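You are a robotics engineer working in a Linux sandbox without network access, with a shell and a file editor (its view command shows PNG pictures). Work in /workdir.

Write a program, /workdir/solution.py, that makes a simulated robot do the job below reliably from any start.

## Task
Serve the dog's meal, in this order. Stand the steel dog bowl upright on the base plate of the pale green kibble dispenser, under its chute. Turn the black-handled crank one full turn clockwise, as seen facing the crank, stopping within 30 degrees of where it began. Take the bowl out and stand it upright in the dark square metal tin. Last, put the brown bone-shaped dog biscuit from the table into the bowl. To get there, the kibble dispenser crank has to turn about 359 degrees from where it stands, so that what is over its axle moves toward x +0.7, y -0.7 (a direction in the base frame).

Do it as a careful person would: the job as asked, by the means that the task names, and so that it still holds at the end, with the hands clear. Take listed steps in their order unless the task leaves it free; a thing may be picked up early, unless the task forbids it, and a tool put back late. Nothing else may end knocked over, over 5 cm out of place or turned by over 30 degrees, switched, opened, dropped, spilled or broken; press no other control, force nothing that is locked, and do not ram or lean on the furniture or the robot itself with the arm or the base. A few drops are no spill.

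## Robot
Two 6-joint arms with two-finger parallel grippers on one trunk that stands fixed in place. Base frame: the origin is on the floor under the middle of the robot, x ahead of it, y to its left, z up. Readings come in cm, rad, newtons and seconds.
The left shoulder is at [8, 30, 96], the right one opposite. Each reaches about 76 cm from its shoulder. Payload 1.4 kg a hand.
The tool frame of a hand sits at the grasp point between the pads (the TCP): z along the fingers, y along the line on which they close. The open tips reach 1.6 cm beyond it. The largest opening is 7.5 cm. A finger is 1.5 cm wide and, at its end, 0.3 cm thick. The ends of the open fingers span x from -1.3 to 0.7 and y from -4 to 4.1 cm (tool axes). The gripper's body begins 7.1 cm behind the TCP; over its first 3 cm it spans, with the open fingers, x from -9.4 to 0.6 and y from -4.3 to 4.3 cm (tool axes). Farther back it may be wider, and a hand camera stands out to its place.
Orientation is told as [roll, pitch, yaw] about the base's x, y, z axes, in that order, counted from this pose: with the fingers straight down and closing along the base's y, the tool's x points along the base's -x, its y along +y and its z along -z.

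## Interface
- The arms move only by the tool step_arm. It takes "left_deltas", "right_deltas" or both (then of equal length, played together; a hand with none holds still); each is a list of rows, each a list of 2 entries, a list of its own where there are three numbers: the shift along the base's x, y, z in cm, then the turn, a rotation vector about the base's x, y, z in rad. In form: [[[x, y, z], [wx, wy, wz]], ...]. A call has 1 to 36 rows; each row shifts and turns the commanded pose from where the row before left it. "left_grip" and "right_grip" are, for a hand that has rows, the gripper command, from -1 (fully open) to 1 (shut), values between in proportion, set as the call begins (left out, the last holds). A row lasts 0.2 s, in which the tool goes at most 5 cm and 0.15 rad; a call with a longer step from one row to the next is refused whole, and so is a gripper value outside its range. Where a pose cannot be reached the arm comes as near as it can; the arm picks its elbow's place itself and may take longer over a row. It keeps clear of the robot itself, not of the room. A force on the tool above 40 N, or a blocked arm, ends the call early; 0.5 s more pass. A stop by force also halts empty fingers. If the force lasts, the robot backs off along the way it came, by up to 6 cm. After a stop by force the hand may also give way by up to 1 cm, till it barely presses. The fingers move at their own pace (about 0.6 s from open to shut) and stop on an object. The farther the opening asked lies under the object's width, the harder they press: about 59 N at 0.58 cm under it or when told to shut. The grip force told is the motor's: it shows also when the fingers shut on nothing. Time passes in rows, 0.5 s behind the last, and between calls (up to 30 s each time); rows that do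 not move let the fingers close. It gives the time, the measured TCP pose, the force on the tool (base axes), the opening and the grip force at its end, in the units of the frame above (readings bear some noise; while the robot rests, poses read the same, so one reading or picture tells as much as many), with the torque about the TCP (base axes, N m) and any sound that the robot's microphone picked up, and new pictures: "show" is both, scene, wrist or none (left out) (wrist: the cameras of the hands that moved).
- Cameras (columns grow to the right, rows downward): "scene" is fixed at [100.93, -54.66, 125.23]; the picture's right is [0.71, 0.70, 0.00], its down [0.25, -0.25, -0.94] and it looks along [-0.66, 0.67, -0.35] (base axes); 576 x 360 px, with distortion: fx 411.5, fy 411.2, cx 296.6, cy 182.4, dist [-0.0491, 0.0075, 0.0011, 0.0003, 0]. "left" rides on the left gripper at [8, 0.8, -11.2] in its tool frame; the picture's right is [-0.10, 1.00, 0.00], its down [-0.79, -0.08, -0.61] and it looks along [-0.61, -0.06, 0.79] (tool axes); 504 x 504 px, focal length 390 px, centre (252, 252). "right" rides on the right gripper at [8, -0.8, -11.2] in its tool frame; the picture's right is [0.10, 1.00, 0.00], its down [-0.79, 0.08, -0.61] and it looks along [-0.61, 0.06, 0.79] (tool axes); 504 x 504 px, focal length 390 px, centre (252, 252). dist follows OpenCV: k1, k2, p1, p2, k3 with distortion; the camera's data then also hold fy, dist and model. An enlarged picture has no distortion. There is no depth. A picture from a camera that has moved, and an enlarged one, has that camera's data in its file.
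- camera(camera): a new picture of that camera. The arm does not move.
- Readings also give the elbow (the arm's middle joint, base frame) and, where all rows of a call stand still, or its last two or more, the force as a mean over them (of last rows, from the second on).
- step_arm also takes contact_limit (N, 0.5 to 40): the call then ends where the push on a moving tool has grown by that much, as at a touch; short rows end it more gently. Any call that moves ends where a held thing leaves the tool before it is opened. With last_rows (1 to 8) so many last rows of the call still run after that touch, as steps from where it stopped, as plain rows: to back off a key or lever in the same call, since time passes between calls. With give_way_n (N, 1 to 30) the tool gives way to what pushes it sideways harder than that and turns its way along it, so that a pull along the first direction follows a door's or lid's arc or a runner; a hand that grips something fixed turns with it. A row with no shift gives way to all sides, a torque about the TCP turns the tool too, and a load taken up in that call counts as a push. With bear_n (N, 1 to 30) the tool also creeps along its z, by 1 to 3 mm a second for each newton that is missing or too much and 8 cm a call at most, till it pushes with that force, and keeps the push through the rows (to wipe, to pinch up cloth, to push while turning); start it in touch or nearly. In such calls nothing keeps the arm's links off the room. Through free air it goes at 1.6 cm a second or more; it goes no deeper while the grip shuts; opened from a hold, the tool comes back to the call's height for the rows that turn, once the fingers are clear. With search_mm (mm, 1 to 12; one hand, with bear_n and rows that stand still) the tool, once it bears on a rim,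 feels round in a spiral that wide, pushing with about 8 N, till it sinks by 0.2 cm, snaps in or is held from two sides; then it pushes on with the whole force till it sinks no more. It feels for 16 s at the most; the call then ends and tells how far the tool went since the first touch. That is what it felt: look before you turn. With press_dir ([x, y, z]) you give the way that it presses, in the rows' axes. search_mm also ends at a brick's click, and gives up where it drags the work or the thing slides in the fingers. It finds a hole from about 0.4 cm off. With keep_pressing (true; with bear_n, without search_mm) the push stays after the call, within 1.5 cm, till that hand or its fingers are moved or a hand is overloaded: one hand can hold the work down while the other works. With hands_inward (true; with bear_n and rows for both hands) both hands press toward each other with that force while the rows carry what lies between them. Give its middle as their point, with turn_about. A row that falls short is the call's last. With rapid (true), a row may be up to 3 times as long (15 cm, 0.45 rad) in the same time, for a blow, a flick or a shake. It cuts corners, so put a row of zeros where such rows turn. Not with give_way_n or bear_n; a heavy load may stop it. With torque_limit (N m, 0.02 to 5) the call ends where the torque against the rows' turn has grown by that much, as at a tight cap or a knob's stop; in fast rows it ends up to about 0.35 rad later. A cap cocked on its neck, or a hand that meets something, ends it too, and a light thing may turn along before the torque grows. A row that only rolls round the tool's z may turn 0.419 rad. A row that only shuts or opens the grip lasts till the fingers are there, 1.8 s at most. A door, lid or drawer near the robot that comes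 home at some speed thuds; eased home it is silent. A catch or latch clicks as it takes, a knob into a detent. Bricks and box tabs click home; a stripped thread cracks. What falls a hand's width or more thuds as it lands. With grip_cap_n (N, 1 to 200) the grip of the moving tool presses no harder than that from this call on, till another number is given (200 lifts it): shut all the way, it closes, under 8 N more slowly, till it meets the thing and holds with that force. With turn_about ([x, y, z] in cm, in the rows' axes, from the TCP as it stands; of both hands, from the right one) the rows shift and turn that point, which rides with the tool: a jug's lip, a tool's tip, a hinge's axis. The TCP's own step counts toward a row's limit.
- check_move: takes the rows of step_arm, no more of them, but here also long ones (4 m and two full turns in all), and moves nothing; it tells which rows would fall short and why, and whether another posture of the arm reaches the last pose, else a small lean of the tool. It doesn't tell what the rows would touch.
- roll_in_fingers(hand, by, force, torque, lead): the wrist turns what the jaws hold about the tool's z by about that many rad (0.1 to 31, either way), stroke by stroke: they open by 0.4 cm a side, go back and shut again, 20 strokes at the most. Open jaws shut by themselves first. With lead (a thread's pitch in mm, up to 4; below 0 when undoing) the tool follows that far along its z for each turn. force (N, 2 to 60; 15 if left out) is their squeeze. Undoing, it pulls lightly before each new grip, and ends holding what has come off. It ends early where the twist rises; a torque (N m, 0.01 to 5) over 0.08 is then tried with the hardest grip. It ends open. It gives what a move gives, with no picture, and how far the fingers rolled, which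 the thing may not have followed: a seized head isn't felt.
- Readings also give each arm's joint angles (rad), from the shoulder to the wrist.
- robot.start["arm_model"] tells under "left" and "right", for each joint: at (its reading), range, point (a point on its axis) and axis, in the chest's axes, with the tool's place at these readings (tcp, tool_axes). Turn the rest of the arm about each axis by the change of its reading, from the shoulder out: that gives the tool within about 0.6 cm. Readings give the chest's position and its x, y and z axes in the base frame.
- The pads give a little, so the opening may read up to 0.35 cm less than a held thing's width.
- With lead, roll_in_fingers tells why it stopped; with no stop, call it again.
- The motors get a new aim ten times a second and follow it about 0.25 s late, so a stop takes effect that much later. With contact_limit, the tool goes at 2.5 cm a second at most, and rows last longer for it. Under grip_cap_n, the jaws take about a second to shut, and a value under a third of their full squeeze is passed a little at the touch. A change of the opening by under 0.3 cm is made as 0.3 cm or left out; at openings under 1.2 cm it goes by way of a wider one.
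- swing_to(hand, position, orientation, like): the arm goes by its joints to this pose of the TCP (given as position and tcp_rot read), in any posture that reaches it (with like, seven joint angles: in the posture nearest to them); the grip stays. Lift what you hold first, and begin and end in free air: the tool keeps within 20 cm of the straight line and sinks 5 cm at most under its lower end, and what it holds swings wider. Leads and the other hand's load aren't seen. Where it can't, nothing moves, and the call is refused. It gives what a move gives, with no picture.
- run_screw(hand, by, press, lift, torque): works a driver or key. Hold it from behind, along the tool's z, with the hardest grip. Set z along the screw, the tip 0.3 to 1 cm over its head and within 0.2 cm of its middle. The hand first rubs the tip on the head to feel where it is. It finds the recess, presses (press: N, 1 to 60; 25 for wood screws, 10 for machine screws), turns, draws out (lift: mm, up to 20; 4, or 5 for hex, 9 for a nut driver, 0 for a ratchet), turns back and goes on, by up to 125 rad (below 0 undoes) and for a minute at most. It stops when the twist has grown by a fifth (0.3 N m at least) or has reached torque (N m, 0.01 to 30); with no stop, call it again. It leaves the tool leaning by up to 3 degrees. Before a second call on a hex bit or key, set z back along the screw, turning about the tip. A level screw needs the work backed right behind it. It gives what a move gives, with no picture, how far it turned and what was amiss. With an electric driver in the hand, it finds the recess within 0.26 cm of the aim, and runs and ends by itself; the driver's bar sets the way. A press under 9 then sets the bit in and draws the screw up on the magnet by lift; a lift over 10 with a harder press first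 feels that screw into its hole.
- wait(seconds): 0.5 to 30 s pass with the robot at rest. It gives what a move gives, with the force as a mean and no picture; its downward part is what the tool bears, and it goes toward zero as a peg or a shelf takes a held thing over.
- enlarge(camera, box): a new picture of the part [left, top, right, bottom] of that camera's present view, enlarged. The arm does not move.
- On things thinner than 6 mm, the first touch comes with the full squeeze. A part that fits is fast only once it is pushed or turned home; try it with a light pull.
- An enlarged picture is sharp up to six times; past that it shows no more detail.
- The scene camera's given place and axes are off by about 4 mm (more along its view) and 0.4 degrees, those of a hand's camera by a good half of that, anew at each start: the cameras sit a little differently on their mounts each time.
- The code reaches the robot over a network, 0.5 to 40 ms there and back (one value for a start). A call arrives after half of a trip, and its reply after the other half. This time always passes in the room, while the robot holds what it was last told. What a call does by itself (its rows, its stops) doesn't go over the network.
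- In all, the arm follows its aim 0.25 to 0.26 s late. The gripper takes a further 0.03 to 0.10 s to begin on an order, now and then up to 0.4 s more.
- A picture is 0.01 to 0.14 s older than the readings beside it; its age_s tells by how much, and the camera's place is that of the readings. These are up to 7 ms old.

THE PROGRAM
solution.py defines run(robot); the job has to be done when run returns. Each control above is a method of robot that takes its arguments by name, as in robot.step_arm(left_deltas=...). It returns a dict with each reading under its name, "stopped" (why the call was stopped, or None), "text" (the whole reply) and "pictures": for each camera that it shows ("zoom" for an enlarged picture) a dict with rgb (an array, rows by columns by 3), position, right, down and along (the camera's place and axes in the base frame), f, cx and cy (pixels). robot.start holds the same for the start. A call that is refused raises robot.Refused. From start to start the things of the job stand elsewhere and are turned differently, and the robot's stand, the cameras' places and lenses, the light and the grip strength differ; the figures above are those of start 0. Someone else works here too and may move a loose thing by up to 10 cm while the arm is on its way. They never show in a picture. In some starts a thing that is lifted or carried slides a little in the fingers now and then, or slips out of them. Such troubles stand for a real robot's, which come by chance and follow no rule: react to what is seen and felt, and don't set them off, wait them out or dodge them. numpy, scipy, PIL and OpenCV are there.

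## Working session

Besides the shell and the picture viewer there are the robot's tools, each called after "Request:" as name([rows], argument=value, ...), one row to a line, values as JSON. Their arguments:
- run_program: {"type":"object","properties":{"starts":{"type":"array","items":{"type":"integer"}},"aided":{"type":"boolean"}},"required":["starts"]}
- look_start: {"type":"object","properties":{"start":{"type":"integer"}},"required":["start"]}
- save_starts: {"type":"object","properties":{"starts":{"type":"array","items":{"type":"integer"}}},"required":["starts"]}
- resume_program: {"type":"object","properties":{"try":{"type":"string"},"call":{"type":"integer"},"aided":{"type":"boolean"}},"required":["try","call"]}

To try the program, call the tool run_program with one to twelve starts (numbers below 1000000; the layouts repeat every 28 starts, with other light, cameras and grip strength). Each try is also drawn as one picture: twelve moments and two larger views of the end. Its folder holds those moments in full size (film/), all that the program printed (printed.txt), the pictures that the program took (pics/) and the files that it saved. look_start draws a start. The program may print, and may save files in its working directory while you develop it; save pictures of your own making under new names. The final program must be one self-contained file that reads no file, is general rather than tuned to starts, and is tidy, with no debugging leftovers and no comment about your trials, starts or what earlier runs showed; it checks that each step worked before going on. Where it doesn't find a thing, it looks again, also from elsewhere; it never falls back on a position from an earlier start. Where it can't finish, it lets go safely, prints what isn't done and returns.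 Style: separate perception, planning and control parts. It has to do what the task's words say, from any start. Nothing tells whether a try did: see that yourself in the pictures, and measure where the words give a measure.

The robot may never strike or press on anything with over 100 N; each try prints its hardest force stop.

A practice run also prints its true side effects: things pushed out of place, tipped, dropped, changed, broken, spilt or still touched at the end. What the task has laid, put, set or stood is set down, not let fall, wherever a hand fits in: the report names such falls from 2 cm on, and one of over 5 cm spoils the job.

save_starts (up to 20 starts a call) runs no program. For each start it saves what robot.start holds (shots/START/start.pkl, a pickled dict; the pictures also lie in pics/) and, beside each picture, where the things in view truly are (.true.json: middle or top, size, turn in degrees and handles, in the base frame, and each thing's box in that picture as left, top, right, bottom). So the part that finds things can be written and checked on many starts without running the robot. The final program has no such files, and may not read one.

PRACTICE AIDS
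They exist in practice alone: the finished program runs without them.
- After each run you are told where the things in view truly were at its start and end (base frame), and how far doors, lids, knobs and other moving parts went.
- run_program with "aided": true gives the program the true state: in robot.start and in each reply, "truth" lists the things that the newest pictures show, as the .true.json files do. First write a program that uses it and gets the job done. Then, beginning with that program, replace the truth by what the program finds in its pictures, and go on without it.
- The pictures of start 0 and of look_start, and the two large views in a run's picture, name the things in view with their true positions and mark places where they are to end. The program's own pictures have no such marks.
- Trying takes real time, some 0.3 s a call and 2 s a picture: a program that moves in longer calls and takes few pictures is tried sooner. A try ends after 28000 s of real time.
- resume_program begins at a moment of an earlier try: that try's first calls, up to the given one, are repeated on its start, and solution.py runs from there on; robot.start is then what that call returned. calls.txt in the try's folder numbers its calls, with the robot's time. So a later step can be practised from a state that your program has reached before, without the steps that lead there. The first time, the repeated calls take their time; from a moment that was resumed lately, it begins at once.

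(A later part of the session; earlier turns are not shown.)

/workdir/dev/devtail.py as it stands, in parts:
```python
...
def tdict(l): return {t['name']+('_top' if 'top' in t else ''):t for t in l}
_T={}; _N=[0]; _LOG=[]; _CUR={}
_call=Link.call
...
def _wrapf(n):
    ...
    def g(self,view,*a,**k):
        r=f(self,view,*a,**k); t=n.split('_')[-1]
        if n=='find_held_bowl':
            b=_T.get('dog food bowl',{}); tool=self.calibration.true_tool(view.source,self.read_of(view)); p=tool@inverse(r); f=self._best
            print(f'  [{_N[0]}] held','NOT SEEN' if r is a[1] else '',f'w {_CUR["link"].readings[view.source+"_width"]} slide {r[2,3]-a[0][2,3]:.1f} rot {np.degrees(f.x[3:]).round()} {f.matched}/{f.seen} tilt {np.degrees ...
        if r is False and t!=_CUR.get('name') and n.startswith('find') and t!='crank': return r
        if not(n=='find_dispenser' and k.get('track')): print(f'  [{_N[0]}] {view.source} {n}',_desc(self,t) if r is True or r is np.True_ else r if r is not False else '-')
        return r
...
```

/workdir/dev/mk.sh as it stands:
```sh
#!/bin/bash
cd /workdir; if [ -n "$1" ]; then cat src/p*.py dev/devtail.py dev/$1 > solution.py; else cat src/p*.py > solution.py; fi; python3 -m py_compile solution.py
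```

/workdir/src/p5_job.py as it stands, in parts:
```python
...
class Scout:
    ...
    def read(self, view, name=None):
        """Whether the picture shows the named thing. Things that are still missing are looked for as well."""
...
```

Request:
run_program(starts=[0,4,1,2,3,7,14,20,25,27], aided=true)

```text
start 0: the program crashed; ended at 0 s after 1 calls; force stops 0; side effects: none; picture: runs/016_start0/film.png
truly, at the start (base frame, cm): dog food bowl middle [38.1, 10.0, 77.8], turned -130.0 degrees; kibble dispenser stand top [61.5, 2.1, 76.2], turned -45.0 degrees; kibble dispenser crank middle [61.9, -2.3, 98.1], turned to 1.2 degrees (shut 0.0, open 360.0); brownie tray top [52.5, 30.8, 75.4], turned -126.0 degrees; dog biscuit middle [23.5, 16.3, 75.5], turned -144.0 degrees; brownie tray middle [52.5, 30.8, 77.0], turned -126.0 degrees; kibble dispenser middle [63.6, 4.2, 98.5], turned -45.0 degrees
truly, at the end (base frame, cm): dog food bowl middle [38.1, 10.0, 77.8], turned -130.0 degrees; kibble dispenser stand top [61.5, 2.1, 76.2], turned -45.0 degrees; kibble dispenser crank middle [61.9, -2.3, 98.1], turned to 1.2 degrees (shut 0.0, open 360.0); brownie tray top [52.5, 30.8, 75.4], turned -126.0 degrees; dog biscuit middle [23.5, 16.3, 75.5], turned -144.0 degrees; brownie tray middle [52.5, 30.8, 77.0], turned -126.0 degrees; kibble dispenser middle [63.6, 4.2, 98.5], turned -45.0 degrees
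truly, parts that move: kibble dispenser crank turns from 0 (shut) to 360 (open) degrees: 1.2 at the start, 1.2 to 1.2 on the way, 1.2 at the end
cpu 0
Traceback (most recent call last):
  File "solution.py", line 1719, in run
    try: _run(robot)
         ~~~~^^^^^^^
  File "solution.py", line 1641, in run
    Job(robot).run()
    ~~~~~~~~~~~~~~^^
  File "solution.py", line 1436, in run
    self.attempt(self.scout.glance)
    ~~~~~~~~~~~~^^^^^^^^^^^^^^^^^^^
  File "solution.py", line 1447, in attempt
    return action(*arguments)
  File "solution.py", line 1370, in glance
    return self.read(self.world.view(picture, "scene", self.link.readings), name)
           ~~~~~~~~~^^^^^^^^^^^^^^^^^^^^^^^^^^^^^^^^^^^^^^^^^^^^^^^^^^^^^^^^^^^^^
  File "solution.py", line 1714, in _r
    _CUR['name']=name; return _read(self,view,name)
                              ~~~~~^^^^^^^^^^^^^^^^
  File "solution.py", line 1361, in read
    found = {"dispenser": world.find_dispenser(view, track=settled)}
                          ~~~~~~~~~~~~~~~~~~~~^^^^^^^^^^^^^^^^^^^^^
  File "solution.py", line 1681, in g
    r=f(self,view,*a,**k); t=n.split('_')[-1]
      ^
UnboundLocalError: cannot access local variable 'f' where it is not associated with a value

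start 4: the program crashed; ended at 0 s after 1 calls; force stops 0; side effects: none; picture: runs/016_start4/film.png
truly, at the start (base frame, cm): dog food bowl middle [30.9, 15.5, 77.8], turned -59.0 degrees; kibble dispenser stand top [45.0, -12.0, 76.2], turned -90.0 degrees; kibble dispenser crank middle [42.2, -15.3, 98.1], turned to 1.2 degrees (shut 0.0, open 360.0); brownie tray top [53.0, 14.0, 75.4], turned 90.0 degrees; dog biscuit middle [22.2, 32.1, 75.5], turned -39.0 degrees; kibble dispenser middle [48.0, -12.0, 98.5], turned -90.0 degrees; brownie tray middle [53.0, 14.0, 77.0], turned 90.0 degrees; apple middle [80.0, -28.7, 79.0], turned -179.0 degrees
truly, at the end (base frame, cm): dog food bowl middle [30.9, 15.5, 77.8], turned -59.0 degrees; kibble dispenser stand top [45.0, -12.0, 76.2], turned -90.0 degrees; kibble dispenser crank middle [42.2, -15.3, 98.1], turned to 1.2 degrees (shut 0.0, open 360.0); brownie tray top [53.0, 14.0, 75.4], turned 90.0 degrees; dog biscuit middle [22.2, 32.1, 75.5], turned -39.0 degrees; kibble dispenser middle [48.0, -12.0, 98.5], turned -90.0 degrees; brownie tray middle [53.0, 14.0, 77.0], turned 90.0 degrees; apple middle [80.0, -28.7, 79.0], turned -179.0 degrees
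truly, parts that move: kibble dispenser crank turns from 0 (shut) to 360 (open) degrees: 1.2 at the start, 1.2 to 1.2 on the way, 1.2 at the end
cpu 0
Traceback (most recent call last):
  File "solution.py", line 1719, in run
    try: _run(robot)
         ~~~~^^^^^^^
  File "solution.py", line 1641, in run
    Job(robot).run()
    ~~~~~~~~~~~~~~^^
  File "solution.py", line 1436, in run
    self.attempt(self.scout.glance)
    ~~~~~~~~~~~~^^^^^^^^^^^^^^^^^^^
  File "solution.py", line 1447, in attempt
    return action(*arguments)
  File "solution.py", line 1370, in glance
    return self.read(self.world.view(picture, "scene", self.link.readings), name)
           ~~~~~~~~~^^^^^^^^^^^^^^^^^^^^^^^^^^^^^^^^^^^^^^^^^^^^^^^^^^^^^^^^^^^^^
  File "solution.py", line 1714, in _r
    _CUR['name']=name; return _read(self,view,name)
                              ~~~~~^^^^^^^^^^^^^^^^
  File "solution.py", line 1361, in read
    found = {"dispenser": world.find_dispenser(view, track=settled)}
                          ~~~~~~~~~~~~~~~~~~~~^^^^^^^^^^^^^^^^^^^^^
  File "solution.py", line 1681, in g
    r=f(self,view,*a,**k); t=n.split('_')[-1]
      ^
UnboundLocalError: cannot access local variable 'f' where it is not associated with a value

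start 1: the program crashed; ended at 0 s after 1 calls; force stops 0; side effects: none; picture: runs/016_start1/film.png
truly, at the start (base frame, cm): dog food bowl middle [44.8, 7.1, 77.8], turned 48.0 degrees; kibble dispenser stand top [68.6, -4.9, 76.2], turned -45.0 degrees; kibble dispenser crank middle [68.9, -9.3, 98.1], turned to 1.2 degrees (shut 0.0, open 360.0); brownie tray top [61.0, 22.6, 75.4], turned 46.0 degrees; dog biscuit middle [23.5, 11.3, 75.5], turned -149.0 degrees; brownie tray middle [61.0, 22.6, 77.0], turned 46.0 degrees
truly, at the end (base frame, cm): dog food bowl middle [44.8, 7.1, 77.8], turned 48.0 degrees; kibble dispenser stand top [68.6, -4.9, 76.2], turned -45.0 degrees; kibble dispenser crank middle [68.9, -9.3, 98.1], turned to 1.2 degrees (shut 0.0, open 360.0); brownie tray top [61.0, 22.6, 75.4], turned 46.0 degrees; dog biscuit middle [23.5, 11.3, 75.5], turned -149.0 degrees; brownie tray middle [61.0, 22.6, 77.0], turned 46.0 degrees
truly, parts that move: kibble dispenser crank turns from 0 (shut) to 360 (open) degrees: 1.2 at the start, 1.2 to 1.2 on the way, 1.2 at the end
cpu 0
Traceback (most recent call last):
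  File "solution.py", line 1719, in run
    try: _run(robot)
         ~~~~^^^^^^^
  File "solution.py", line 1641, in run
    Job(robot).run()
    ~~~~~~~~~~~~~~^^
  File "solution.py", line 1436, in run
    self.attempt(self.scout.glance)
    ~~~~~~~~~~~~^^^^^^^^^^^^^^^^^^^
  File "solution.py", line 1447, in attempt
    return action(*arguments)
  File "solution.py", line 1370, in glance
    return self.read(self.world.view(picture, "scene", self.link.readings), name)
           ~~~~~~~~~^^^^^^^^^^^^^^^^^^^^^^^^^^^^^^^^^^^^^^^^^^^^^^^^^^^^^^^^^^^^^
  File "solution.py", line 1714, in _r
    _CUR['name']=name; return _read(self,view,name)
                              ~~~~~^^^^^^^^^^^^^^^^
  File "solution.py", line 1361, in read
    found = {"dispenser": world.find_dispenser(view, track=settled)}
                          ~~~~~~~~~~~~~~~~~~~~^^^^^^^^^^^^^^^^^^^^^
  File "solution.py", line 1681, in g
    r=f(self,view,*a,**k); t=n.split('_')[-1]
      ^
UnboundLocalError: cannot access local variable 'f' where it is not associated with a value

start 2: the program crashed; ended at 0 s after 1 calls; force stops 0; side effects: none; picture: runs/016_start2/film.png
truly, at the start (base frame, cm): dog food bowl middle [40.1, 4.2, 77.8], turned -129.0 degrees; kibble dispenser stand top [68.6, 2.1, 76.2], turned -45.0 degrees; kibble dispenser crank middle [68.9, -2.3, 98.1], turned to 1.2 degrees (shut 0.0, open 360.0); brownie tray top [53.6, 24.0, 75.4], turned -30.0 degrees; dog biscuit middle [30.1, 22.2, 75.5], turned 146.0 degrees; brownie tray middle [53.6, 24.0, 77.0], turned -30.0 degrees; kibble dispenser middle [70.7, 4.2, 98.5], turned -45.0 degrees
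truly, at the end (base frame, cm): dog food bowl middle [40.1, 4.2, 77.8], turned -129.0 degrees; kibble dispenser stand top [68.6, 2.1, 76.2], turned -45.0 degrees; kibble dispenser crank middle [68.9, -2.3, 98.1], turned to 1.2 degrees (shut 0.0, open 360.0); brownie tray top [53.6, 24.0, 75.4], turned -30.0 degrees; dog biscuit middle [30.1, 22.2, 75.5], turned 146.0 degrees; brownie tray middle [53.6, 24.0, 77.0], turned -30.0 degrees; kibble dispenser middle [70.7, 4.2, 98.5], turned -45.0 degrees
truly, parts that move: kibble dispenser crank turns from 0 (shut) to 360 (open) degrees: 1.2 at the start, 1.2 to 1.2 on the way, 1.2 at the end
cpu 0
Traceback (most recent call last):
  File "solution.py", line 1719, in run
    try: _run(robot)
         ~~~~^^^^^^^
  File "solution.py", line 1641, in run
    Job(robot).run()
    ~~~~~~~~~~~~~~^^
  File "solution.py", line 1436, in run
    self.attempt(self.scout.glance)
    ~~~~~~~~~~~~^^^^^^^^^^^^^^^^^^^
  File "solution.py", line 1447, in attempt
    return action(*arguments)
  File "solution.py", line 1370, in glance
    return self.read(self.world.view(picture, "scene", self.link.readings), name)
           ~~~~~~~~~^^^^^^^^^^^^^^^^^^^^^^^^^^^^^^^^^^^^^^^^^^^^^^^^^^^^^^^^^^^^^
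  File "solution.py", line 1714, in _r
    _CUR['name']=name; return _read(self,view,name)
                              ~~~~~^^^^^^^^^^^^^^^^
  File "solution.py", line 1361, in read
    found = {"dispenser": world.find_dispenser(view, track=settled)}
                          ~~~~~~~~~~~~~~~~~~~~^^^^^^^^^^^^^^^^^^^^^
  File "solution.py", line 1681, in g
    r=f(self,view,*a,**k); t=n.split('_')[-1]
      ^
UnboundLocalError: cannot access local variable 'f' where it is not associated with a value

start 3: the program crashed; ended at 0 s after 1 calls; force stops 0; side effects: none; picture: runs/016_start3/film.png
truly, at the start (base frame, cm): dog food bowl middle [43.1, -2.0, 77.8], turned -146.0 degrees; kibble dispenser stand top [72.1, -8.5, 76.2], turned -45.0 degrees; kibble dispenser crank middle [72.5, -12.9, 98.1], turned to 1.2 degrees (shut 0.0, open 360.0); brownie tray top [61.2, 16.8, 75.4], turned -39.0 degrees; dog biscuit middle [30.1, 5.4, 75.5], turned 74.0 degrees; brownie tray middle [61.2, 16.8, 77.0], turned -39.0 degrees
truly, at the end (base frame, cm): dog food bowl middle [43.1, -2.0, 77.8], turned -146.0 degrees; kibble dispenser stand top [72.1, -8.5, 76.2], turned -45.0 degrees; kibble dispenser crank middle [72.5, -12.9, 98.1], turned to 1.2 degrees (shut 0.0, open 360.0); brownie tray top [61.2, 16.8, 75.4], turned -39.0 degrees; dog biscuit middle [30.1, 5.4, 75.5], turned 74.0 degrees; brownie tray middle [61.2, 16.8, 77.0], turned -39.0 degrees
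truly, parts that move: kibble dispenser crank turns from 0 (shut) to 360 (open) degrees: 1.2 at the start, 1.2 to 1.2 on the way, 1.2 at the end
cpu 0
Traceback (most recent call last):
  File "solution.py", line 1719, in run
    try: _run(robot)
         ~~~~^^^^^^^
  File "solution.py", line 1641, in run
    Job(robot).run()
    ~~~~~~~~~~~~~~^^
  File "solution.py", line 1436, in run
    self.attempt(self.scout.glance)
    ~~~~~~~~~~~~^^^^^^^^^^^^^^^^^^^
  File "solution.py", line 1447, in attempt
    return action(*arguments)
  File "solution.py", line 1370, in glance
    return self.read(self.world.view(picture, "scene", self.link.readings), name)
           ~~~~~~~~~^^^^^^^^^^^^^^^^^^^^^^^^^^^^^^^^^^^^^^^^^^^^^^^^^^^^^^^^^^^^^
  File "solution.py", line 1714, in _r
    _CUR['name']=name; return _read(self,view,name)
                              ~~~~~^^^^^^^^^^^^^^^^
  File "solution.py", line 1361, in read
    found = {"dispenser": world.find_dispenser(view, track=settled)}
                          ~~~~~~~~~~~~~~~~~~~~^^^^^^^^^^^^^^^^^^^^^
  File "solution.py", line 1681, in g
    r=f(self,view,*a,**k); t=n.split('_')[-1]
      ^
UnboundLocalError: cannot access local variable 'f' where it is not associated with a value

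start 7: the program crashed; ended at 0 s after 1 calls; force stops 0; side effects: none; picture: runs/016_start7/film.png
truly, at the start (base frame, cm): dog food bowl middle [41.0, -3.7, 77.8], turned -141.0 degrees; kibble dispenser stand top [68.6, -4.9, 76.2], turned -45.0 degrees; kibble dispenser crank middle [68.9, -9.3, 98.1], turned to 1.2 degrees (shut 0.0, open 360.0); dog biscuit middle [31.3, 2.3, 75.5], turned 41.0 degrees; brownie tray middle [55.9, 19.1, 77.0], turned 135.0 degrees
truly, at the end (base frame, cm): dog food bowl middle [41.0, -3.7, 77.8], turned -141.0 degrees; kibble dispenser stand top [68.6, -4.9, 76.2], turned -45.0 degrees; kibble dispenser crank middle [68.9, -9.3, 98.1], turned to 1.2 degrees (shut 0.0, open 360.0); dog biscuit middle [31.3, 2.3, 75.5], turned 41.0 degrees; brownie tray middle [55.9, 19.1, 77.0], turned 135.0 degrees
truly, parts that move: kibble dispenser crank turns from 0 (shut) to 360 (open) degrees: 1.2 at the start, 1.2 to 1.2 on the way, 1.2 at the end
cpu 0
Traceback (most recent call last):
  File "solution.py", line 1719, in run
    try: _run(robot)
         ~~~~^^^^^^^
  File "solution.py", line 1641, in run
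    Job(robot).run()
    ~~~~~~~~~~~~~~^^
  File "solution.py", line 1436, in run
    self.attempt(self.scout.glance)
    ~~~~~~~~~~~~^^^^^^^^^^^^^^^^^^^
  File "solution.py", line 1447, in attempt
    return action(*arguments)
  File "solution.py", line 1370, in glance
    return self.read(self.world.view(picture, "scene", self.link.readings), name)
           ~~~~~~~~~^^^^^^^^^^^^^^^^^^^^^^^^^^^^^^^^^^^^^^^^^^^^^^^^^^^^^^^^^^^^^
  File "solution.py", line 1714, in _r
    _CUR['name']=name; return _read(self,view,name)
                              ~~~~~^^^^^^^^^^^^^^^^
  File "solution.py", line 1361, in read
    found = {"dispenser": world.find_dispenser(view, track=settled)}
                          ~~~~~~~~~~~~~~~~~~~~^^^^^^^^^^^^^^^^^^^^^
  File "solution.py", line 1681, in g
    r=f(self,view,*a,**k); t=n.split('_')[-1]
      ^
UnboundLocalError: cannot access local variable 'f' where it is not associated with a value

start 14: the program crashed; ended at 0 s after 1 calls; force stops 0; side effects: none; picture: runs/016_start14/film.png
truly, at the start (base frame, cm): dog food bowl middle [28.6, 12.3, 77.8], turned 8.0 degrees; kibble dispenser stand top [45.0, -12.0, 76.2], turned -90.0 degrees; kibble dispenser crank middle [42.2, -15.3, 98.1], turned to 1.2 degrees (shut 0.0, open 360.0); brownie tray top [51.4, 13.6, 75.4], turned 77.0 degrees; dog biscuit middle [28.4, 34.9, 75.5], turned 172.0 degrees; kibble dispenser middle [48.0, -12.0, 98.5], turned -90.0 degrees; brownie tray middle [51.4, 13.6, 77.0], turned 77.0 degrees
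truly, at the end (base frame, cm): dog food bowl middle [28.6, 12.3, 77.8], turned 8.0 degrees; kibble dispenser stand top [45.0, -12.0, 76.2], turned -90.0 degrees; kibble dispenser crank middle [42.2, -15.3, 98.1], turned to 1.2 degrees (shut 0.0, open 360.0); brownie tray top [51.4, 13.6, 75.4], turned 77.0 degrees; dog biscuit middle [28.4, 34.9, 75.5], turned 172.0 degrees; kibble dispenser middle [48.0, -12.0, 98.5], turned -90.0 degrees; brownie tray middle [51.4, 13.6, 77.0], turned 77.0 degrees
truly, parts that move: kibble dispenser crank turns from 0 (shut) to 360 (open) degrees: 1.2 at the start, 1.2 to 1.2 on the way, 1.2 at the end
cpu 0
Traceback (most recent call last):
  File "solution.py", line 1719, in run
    try: _run(robot)
         ~~~~^^^^^^^
  File "solution.py", line 1641, in run
    Job(robot).run()
    ~~~~~~~~~~~~~~^^
  File "solution.py", line 1436, in run
    self.attempt(self.scout.glance)
    ~~~~~~~~~~~~^^^^^^^^^^^^^^^^^^^
  File "solution.py", line 1447, in attempt
    return action(*arguments)
  File "solution.py", line 1370, in glance
    return self.read(self.world.view(picture, "scene", self.link.readings), name)
           ~~~~~~~~~^^^^^^^^^^^^^^^^^^^^^^^^^^^^^^^^^^^^^^^^^^^^^^^^^^^^^^^^^^^^^
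  File "solution.py", line 1714, in _r
    _CUR['name']=name; return _read(self,view,name)
                              ~~~~~^^^^^^^^^^^^^^^^
  File "solution.py", line 1361, in read
    found = {"dispenser": world.find_dispenser(view, track=settled)}
                          ~~~~~~~~~~~~~~~~~~~~^^^^^^^^^^^^^^^^^^^^^
  File "solution.py", line 1681, in g
    r=f(self,view,*a,**k); t=n.split('_')[-1]
      ^
UnboundLocalError: cannot access local variable 'f' where it is not associated with a value

start 20: the program crashed; ended at 0 s after 1 calls; force stops 0; side effects: none; picture: runs/016_start20/film.png
truly, at the start (base frame, cm): dog food bowl middle [34.3, 0.6, 77.8], turned 111.0 degrees; kibble dispenser stand top [50.0, -27.0, 76.2], turned -90.0 degrees; kibble dispenser crank middle [47.2, -30.3, 98.1], turned to 1.2 degrees (shut 0.0, open 360.0); brownie tray top [65.4, -0.3, 75.4], turned 173.0 degrees; dog biscuit middle [31.7, 14.0, 75.5], turned 27.0 degrees; kibble dispenser middle [53.0, -27.0, 98.5], turned -90.0 degrees; brownie tray middle [65.4, -0.3, 77.0], turned 173.0 degrees
truly, at the end (base frame, cm): dog food bowl middle [34.3, 0.6, 77.8], turned 111.0 degrees; kibble dispenser stand top [50.0, -27.0, 76.2], turned -90.0 degrees; kibble dispenser crank middle [47.2, -30.3, 98.1], turned to 1.2 degrees (shut 0.0, open 360.0); brownie tray top [65.4, -0.3, 75.4], turned 173.0 degrees; dog biscuit middle [31.7, 14.0, 75.5], turned 27.0 degrees; kibble dispenser middle [53.0, -27.0, 98.5], turned -90.0 degrees; brownie tray middle [65.4, -0.3, 77.0], turned 173.0 degrees
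truly, parts that move: kibble dispenser crank turns from 0 (shut) to 360 (open) degrees: 1.2 at the start, 1.2 to 1.2 on the way, 1.2 at the end
cpu 0
Traceback (most recent call last):
  File "solution.py", line 1719, in run
    try: _run(robot)
         ~~~~^^^^^^^
  File "solution.py", line 1641, in run
    Job(robot).run()
    ~~~~~~~~~~~~~~^^
  File "solution.py", line 1436, in run
    self.attempt(self.scout.glance)
    ~~~~~~~~~~~~^^^^^^^^^^^^^^^^^^^
  File "solution.py", line 1447, in attempt
    return action(*arguments)
  File "solution.py", line 1370, in glance
    return self.read(self.world.view(picture, "scene", self.link.readings), name)
           ~~~~~~~~~^^^^^^^^^^^^^^^^^^^^^^^^^^^^^^^^^^^^^^^^^^^^^^^^^^^^^^^^^^^^^
  File "solution.py", line 1714, in _r
    _CUR['name']=name; return _read(self,view,name)
                              ~~~~~^^^^^^^^^^^^^^^^
  File "solution.py", line 1361, in read
    found = {"dispenser": world.find_dispenser(view, track=settled)}
                          ~~~~~~~~~~~~~~~~~~~~^^^^^^^^^^^^^^^^^^^^^
  File "solution.py", line 1681, in g
    r=f(self,view,*a,**k); t=n.split('_')[-1]
      ^
UnboundLocalError: cannot access local variable 'f' where it is not associated with a value

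start 25: the program crashed; ended at 0 s after 1 calls; force stops 0; side effects: none; picture: runs/016_start25/film.png
truly, at the start (base frame, cm): dog food bowl middle [42.2, 5.9, 77.8], turned -42.0 degrees; kibble dispenser stand top [68.6, 2.1, 76.2], turned -45.0 degrees; kibble dispenser crank middle [68.9, -2.3, 98.1], turned to 1.2 degrees (shut 0.0, open 360.0); brownie tray top [56.6, 27.8, 75.4], turned 56.0 degrees; dog biscuit middle [24.6, 14.8, 75.5], turned -84.0 degrees; brownie tray middle [56.6, 27.8, 77.0], turned 56.0 degrees; kibble dispenser middle [70.7, 4.2, 98.5], turned -45.0 degrees
truly, at the end (base frame, cm): dog food bowl middle [42.2, 5.9, 77.8], turned -42.0 degrees; kibble dispenser stand top [68.6, 2.1, 76.2], turned -45.0 degrees; kibble dispenser crank middle [68.9, -2.3, 98.1], turned to 1.2 degrees (shut 0.0, open 360.0); brownie tray top [56.6, 27.8, 75.4], turned 56.0 degrees; dog biscuit middle [24.6, 14.8, 75.5], turned -84.0 degrees; brownie tray middle [56.6, 27.8, 77.0], turned 56.0 degrees; kibble dispenser middle [70.7, 4.2, 98.5], turned -45.0 degrees
truly, parts that move: kibble dispenser crank turns from 0 (shut) to 360 (open) degrees: 1.2 at the start, 1.2 to 1.2 on the way, 1.2 at the end
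cpu 0
Traceback (most recent call last):
  File "solution.py", line 1719, in run
    try: _run(robot)
         ~~~~^^^^^^^
  File "solution.py", line 1641, in run
    Job(robot).run()
    ~~~~~~~~~~~~~~^^
  File "solution.py", line 1436, in run
    self.attempt(self.scout.glance)
    ~~~~~~~~~~~~^^^^^^^^^^^^^^^^^^^
  File "solution.py", line 1447, in attempt
    return action(*arguments)
  File "solution.py", line 1370, in glance
    return self.read(self.world.view(picture, "scene", self.link.readings), name)
           ~~~~~~~~~^^^^^^^^^^^^^^^^^^^^^^^^^^^^^^^^^^^^^^^^^^^^^^^^^^^^^^^^^^^^^
  File "solution.py", line 1714, in _r
    _CUR['name']=name; return _read(self,view,name)
                              ~~~~~^^^^^^^^^^^^^^^^
  File "solution.py", line 1361, in read
    found = {"dispenser": world.find_dispenser(view, track=settled)}
                          ~~~~~~~~~~~~~~~~~~~~^^^^^^^^^^^^^^^^^^^^^
  File "solution.py", line 1681, in g
    r=f(self,view,*a,**k); t=n.split('_')[-1]
      ^
UnboundLocalError: cannot access local variable 'f' where it is not associated with a value

start 27: the program crashed; ended at 0 s after 1 calls; force stops 0; side effects: none; picture: runs/016_start27/film.png
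truly, at the start (base frame, cm): dog food bowl middle [45.6, 8.1, 77.8], turned 138.0 degrees; kibble dispenser stand top [72.1, -1.4, 76.2], turned -45.0 degrees; kibble dispenser crank middle [72.5, -5.8, 98.1], turned to 1.2 degrees (shut 0.0, open 360.0); brownie tray top [61.7, 24.3, 75.4], turned 58.0 degrees; dog biscuit middle [27.3, 14.6, 75.5], turned -166.0 degrees; brownie tray middle [61.7, 24.3, 77.0], turned 58.0 degrees
truly, at the end (base frame, cm): dog food bowl middle [45.6, 8.1, 77.8], turned 138.0 degrees; kibble dispenser stand top [72.1, -1.4, 76.2], turned -45.0 degrees; kibble dispenser crank middle [72.5, -5.8, 98.1], turned to 1.2 degrees (shut 0.0, open 360.0); brownie tray top [61.7, 24.3, 75.4], turned 58.0 degrees; dog biscuit middle [27.3, 14.6, 75.5], turned -166.0 degrees; brownie tray middle [61.7, 24.3, 77.0], turned 58.0 degrees
truly, parts that move: kibble dispenser crank turns from 0 (shut) to 360 (open) degrees: 1.2 at the start, 1.2 to 1.2 on the way, 1.2 at the end
cpu 0
Traceback (most recent call last):
  File "solution.py", line 1719, in run
    try: _run(robot)
         ~~~~^^^^^^^
  File "solution.py", line 1641, in run
    Job(robot).run()
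    ~~~~~~~~~~~~~~^^
  File "solution.py", line 1436, in run
    self.attempt(self.scout.glance)
    ~~~~~~~~~~~~^^^^^^^^^^^^^^^^^^^
  File "solution.py", line 1447, in attempt
    return action(*arguments)
  File "solution.py", line 1370, in glance
    return self.read(self.world.view(picture, "scene", self.link.readings), name)
           ~~~~~~~~~^^^^^^^^^^^^^^^^^^^^^^^^^^^^^^^^^^^^^^^^^^^^^^^^^^^^^^^^^^^^^
  File "solution.py", line 1714, in _r
    _CUR['name']=name; return _read(self,view,name)
                              ~~~~~^^^^^^^^^^^^^^^^
  File "solution.py", line 1361, in read
    found = {"dispenser": world.find_dispenser(view, track=settled)}
                          ~~~~~~~~~~~~~~~~~~~~^^^^^^^^^^^^^^^^^^^^^
  File "solution.py", line 1681, in g
    r=f(self,view,*a,**k); t=n.split('_')[-1]
      ^
UnboundLocalError: cannot access local variable 'f' where it is not associated with a value
```

```bash
cd /workdir/dev; rm -rf ../runs/016_*; python3 - <<'E'
s=open('devtail.py').read()
s=s.replace("f=self._best","ff=self._best").replace("np.degrees(f.x[3:]).round()} {f.matched}/{f.seen}","np.degrees(ff.x[3:]).round()} {ff.matched}/{ff.seen}")
s=s.replace("_T={}; _N=[0]","""import builtins as _b
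_TF=open('trace.txt','w')
def print(*a):
    _b.print(*a,file=_TF,flush=True)
    if str(a[0]).startswith(('Setback','Not done','The meal')): _b.print(f'[{_N[0]}]',*a)
_T={}; _N=[0]""")
open('devtail.py','w').write(s)
E
./mk.sh none.py
```

```text
(no output)
```

Request:
run_program(starts=[0], aided=true)

```text
start 0: the program crashed; ended at 73 s after 38 calls; force stops 0; side effects: dog food bowl was let fall 2 cm into its place; picture: runs/017_start0/film.png
truly, at the start (base frame, cm): dog food bowl middle [38.1, 10.0, 77.8], turned -130.0 degrees; kibble dispenser stand top [61.5, 2.1, 76.2], turned -45.0 degrees; kibble dispenser crank middle [61.9, -2.3, 98.1], turned to 1.2 degrees (shut 0.0, open 360.0); brownie tray top [52.5, 30.8, 75.4], turned -126.0 degrees; dog biscuit middle [23.5, 16.3, 75.5], turned -144.0 degrees; brownie tray middle [52.5, 30.8, 77.0], turned -126.0 degrees; kibble dispenser middle [63.6, 4.2, 98.5], turned -45.0 degrees
truly, at the end (base frame, cm): dog food bowl middle [41.8, 8.8, 77.8], turned -130.0 degrees; kibble dispenser stand top [61.5, 2.1, 76.2], turned -45.0 degrees; kibble dispenser crank middle [61.9, -2.3, 98.1], turned to 1.2 degrees (shut 0.0, open 360.0); brownie tray top [52.5, 30.8, 75.4], turned -126.0 degrees; dog biscuit middle [23.5, 16.3, 75.5], turned -144.0 degrees; kibble dispenser middle [63.6, 4.2, 98.5], turned -45.0 degrees; brownie tray middle [52.5, 30.8, 77.0], turned -126.0 degrees
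truly, parts that move: kibble dispenser crank turns from 0 (shut) to 360 (open) degrees: 1.2 at the start, 1.2 to 1.2 on the way, 1.2 at the end
Traceback (most recent call last):
  File "solution.py", line 1724, in run
    try: _run(robot)
         ~~~~^^^^^^^
  File "solution.py", line 1641, in run
    Job(robot).run()
    ~~~~~~~~~~~~~~^^
  File "solution.py", line 1437, in run
    while steps and self.finish(steps[0][1]):
                    ~~~~~~~~~~~^^^^^^^^^^^^^
  File "solution.py", line 1455, in finish
    outcomes.append(self.attempt(step))
                    ~~~~~~~~~~~~^^^^^^
  File "solution.py", line 1447, in attempt
    return action(*arguments)
  File "solution.py", line 1432, in <lambda>
    steps = [("stand the bowl under the chute", lambda: self.bring_bowl(UNDER_CHUTE)),
                                                        ~~~~~~~~~~~~~~~^^^^^^^^^^^^^
  File "solution.py", line 1483, in bring_bowl
    self.move_bowl(arm, transfers)
    ~~~~~~~~~~~~~~^^^^^^^^^^^^^^^^
  File "solution.py", line 1516, in move_bowl
    self.carry_bowl(arm, stations, transfer)
    ~~~~~~~~~~~~~~~^^^^^^^^^^^^^^^^^^^^^^^^^
  File "solution.py", line 1542, in carry_bowl
    carry_through(stations, transfer.goal)
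    ~~~~~~~~~~~~~^^^^^^^^^^^^^^^^^^^^^^^^^
  File "solution.py", line 1532, in carry_through
    seen = world.find_held_bowl(arm.look(), transfer.grip, seen)
                                ~~~~~~~~^^
  File "solution.py", line 1312, in look
    return self.world.view(picture, self.side, self.link.readings)
           ~~~~~~~~~~~~~~~^^^^^^^^^^^^^^^^^^^^^^^^^^^^^^^^^^^^^^^^
  File "solution.py", line 1680, in _v
    state=_pk.dumps({k:v for k,v in self.__dict__.items() if k not in('lens','kinematics','calibration')}),cal=(self.calibration.x.copy(),self.calibration.covariance.copy(),dict(self.calibration.last_seen_from))))
          ~~~~~~~~~^^^^^^^^^^^^^^^^^^^^^^^^^^^^^^^^^^^^^^^^^^^^^^^^^^^^^^^^^^^^^^^^^^^^^^^^^^^^^^^^^^^^^^^
_pickle.PicklingError: Can't pickle <class '<run_path>.Fit'>: import of module '<run_path>' failed
```

```bash
cd /workdir/dev; sed -i "s/not in('lens','kinematics','calibration')/not in('lens','kinematics','calibration','_best')/" devtail.py; ./mk.sh none.py
```

```text
(no output)
```

Request:
run_program(starts=[0], aided=true)

```text
start 0: the program ran to its end; ended at 370 s after 233 calls; force stops 0; side effects: none; picture: runs/018_start0/film.png
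truly, at the start (base frame, cm): dog food bowl middle [38.1, 10.0, 77.8], turned -130.0 degrees; kibble dispenser stand top [61.5, 2.1, 76.2], turned -45.0 degrees; kibble dispenser crank middle [61.9, -2.3, 98.1], turned to 1.2 degrees (shut 0.0, open 360.0); brownie tray top [52.5, 30.8, 75.4], turned -126.0 degrees; dog biscuit middle [23.5, 16.3, 75.5], turned -144.0 degrees; brownie tray middle [52.5, 30.8, 77.0], turned -126.0 degrees; kibble dispenser middle [63.6, 4.2, 98.5], turned -45.0 degrees
truly, at the end (base frame, cm): dog food bowl middle [53.5, 31.2, 78.2], turned -149.0 degrees; kibble dispenser stand top [61.5, 2.1, 76.2], turned -45.0 degrees; kibble dispenser crank middle [61.8, -2.2, 97.6], turned to 369.8 degrees (shut 0.0, open 360.0); brownie tray top [52.5, 30.8, 75.4], turned -126.0 degrees; dog biscuit middle [56.4, 30.4, 76.9], turned 82.0 degrees; brownie tray middle [52.5, 30.8, 77.0], turned -126.0 degrees
truly, parts that move: kibble dispenser crank turns from 0 (shut) to 360 (open) degrees: 1.2 at the start, 1.1 to 369.8 on the way, 369.8 at the end
[233] The meal is served.
```

```bash
cd /workdir; cat runs/018_start0/trace.txt | grep -v "find_disp\|find_tin"
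```

```text
  [1] scene find_bowl [38.7 10.1 75. ] 0 err [ 0.6  0.1 -0. ] 0
[11] plan_bowl left risk 0.3 lean 42 brg 217 sw 0
  [15] left find_bowl [38.1  9.9 75. ] -0 err [ 0.  -0.1 -0. ] 0
[15] plan_bowl left risk 0.3 lean 42 brg 217 sw 0
  [20] left confirm_bowl [38.1  9.9 75. ] -0 err [ 0.  -0.1 -0. ] -0
[24] lower left short 0.57 off [ 0.   -0.24  0.57] F [-2.6, 1.1, 2.8]
[27] shut -> 0.33
  [29] held  w 0.27 slide 0.0 rot [ 2. -1. -2.] 35/44 tilt 4 true 5 [36.5, 10.4, 79.6] err [0.2 0.3 0.1]
  [33] held  w 0.27 slide 0.1 rot [ 1. -1. -1.] 41/44 tilt 2 true 1 [42.5, 7.8, 82.2] err [0.1 0.3 0.1]
  [36] held  w 0.27 slide 0.0 rot [ 1. -1. -2.] 37/46 tilt 1 true 1 [47.3, 6.5, 81.6] err [ 0.1  0.2 -0.1]
  [38] held  w 0.27 slide 0.0 rot [ 1. -1. -2.] 39/44 tilt 0 true 1 [51.9, 4.9, 81.7] err [0.2 0.1 0. ]
  [40] held  w 0.27 slide 0.1 rot [ 1. -1. -1.] 36/45 tilt 0 true 0 [56.5, 3.4, 81.9] err [0.2 0.1 0. ]
  [42] held  w 0.27 slide 0.0 rot [ 2. -1. -2.] 41/45 tilt 0 true 1 [61.1, 1.9, 81.8] err [0.2 0.  0. ]
[46] lower left short -0.02 off [ 0.17 -0.1  -0.02] F [-3.4, 1.6, 0.1]
  [54] left find_bowl [61.5  2.  76.2] 0 err [ 0.1  0.1 -0. ] 0
  [61] right find_crank 2 true 1.2
  [61] right find_bowl [61.5  2.1 76.2] 0 err [0.1 0.2 0. ] 0
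[61] crank_stroke 180 flip 0 lean 8
  [66] right find_crank -2 true 1.2
[90] push_round -2 -> 189: 189
  [97] right find_crank 182 true 184.4
  [97] right find_bowl [61.6  2.1 76.2] -0 err [ 0.2  0.2 -0. ] -0
[97] crank_stroke 181 flip 1 lean 8
  [100] right find_crank 185 true 184.4
[121] push_round 185 -> 369: 374
  [127] right find_crank 376 true 369.7
[127] plan_bowl left risk 0.5 lean 47 brg 224 sw -25
  [132] left find_bowl [61.4  1.7 76.2] -0 err [-0.  -0.2 -0. ] -0
[132] plan_bowl left risk 0.5 lean 37 brg 211 sw -15
  [139] left confirm_bowl [61.6  1.7 76.2] -0 err [ 0.2 -0.2 -0. ] -0
[143] lower left short 0.08 off [-0.02 -0.08  0.08] F [-0.9, 0.5, 1.8]
[145] shut -> 0.26
  [147] held  w 0.26 slide 0.0 rot [ 1.  0. -1.] 43/47 tilt 3 true 3 [60.7, 1.9, 79.3] err [ 0.2 -0.2  0.2]
  [151] held  w 0.25 slide 1.8 rot [ 1. -2. -1.] 58/68 tilt 2 true 2 [58.3, -0.3, 80.0] err [ 0.2 -0.3  0.3]
  [154] held  w 0.25 slide 1.8 rot [ 1. -2. -1.] 56/68 tilt 0 true 1 [54.9, -3.1, 82.6] err [ 0.2 -0.3  0.3]
  [156] held  w 0.25 slide 1.9 rot [ 1. -2. -1.] 53/68 tilt 0 true 1 [51.5, -5.7, 83.3] err [ 0.2 -0.2  0.2]
  [158] held  w 0.25 slide 1.9 rot [ 1. -2. -1.] 56/69 tilt 0 true 1 [50.0, -0.5, 83.9] err [ 0.4 -0.   0.1]
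  [160] held  w 0.25 slide 1.9 rot [ 1. -2. -1.] 59/69 tilt 0 true 1 [49.6, 4.8, 84.4] err [ 0.4 -0.   0. ]
  [162] held  w 0.25 slide 1.9 rot [ 1. -2. -1.] 57/68 tilt 0 true 1 [48.7, 10.1, 84.6] err [0.4 0.1 0.1]
  [164] held  w 0.25 slide 1.9 rot [ 1. -2. -1.] 60/68 tilt 1 true 1 [47.6, 15.3, 85.4] err [ 0.4  0.1 -0. ]
  [166] held  w 0.25 slide 1.8 rot [ 1. -2. -1.] 60/68 tilt 1 true 0 [47.5, 20.5, 86.2] err [ 0.4  0.1 -0.1]
  [168] held  w 0.25 slide 1.9 rot [ 1. -2. -1.] 55/68 tilt 0 true 1 [46.1, 26.0, 86.2] err [ 0.4  0.  -0.2]
  [170] held  w 0.25 slide 1.9 rot [ 1. -2. -1.] 60/68 tilt 1 true 0 [49.4, 28.6, 85.8] err [ 0.3 -0.1 -0.2]
  [172] held  w 0.25 slide 1.9 rot [ 1. -2. -1.] 64/68 tilt 1 true 0 [53.0, 30.9, 84.7] err [ 0.4 -0.2 -0.1]
[175] lower left short -0.20 off [ 0.4   0.02 -0.2 ] F [0.3, 0.9, 1.8]
  [183] left find_bowl [53.6 31.  75.4] -0 err [ 0.1 -0.2  0. ] -0
  [185] left find_bowl [53.6 31.  75.4] -0 err [ 0.1 -0.2  0. ] -0
  [186] scene find_biscuit -
  [188] left find_biscuit -
  [191] left find_biscuit -
  [193] left find_biscuit -
  [195] left find_biscuit [23.3 16.6 75. ] 36 err [-0.2  0.3  0. ] 0
  [197] left find_biscuit [23.1 16.5 75. ] 36 err [-0.4  0.2  0. ] 0
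[197] biscuit_transfer left 0.7 leans 5 5
[197] biscuit_transfer right inf leans 50 50
  [199] left find_biscuit [23.1 16.3 75. ] 36 err [-0.4  0.   0. ] 0
[199] biscuit_transfer left 0.7 leans 5 5
  [202] left find_biscuit [23.4 16.3 75. ] 36 err [-0.1  0.   0. ] 0
[207] lower left short -0.27 off [-0.02 -0.08 -0.27] F [0.0, 1.1, 5.1]
[210] shut -> 2.54
[220] lower left short 0.61 off [ 0.35 -0.04  0.61] F [-3.5, -0.6, 1.6]
  [229] left find_bowl [53.5 31.  75.4] -0 err [ 0.  -0.2  0. ] -0
  [232] left find_bowl [53.5 31.  75.4] 0 err [ 0.  -0.2  0. ] -0
The meal is served.
cpu 96
```

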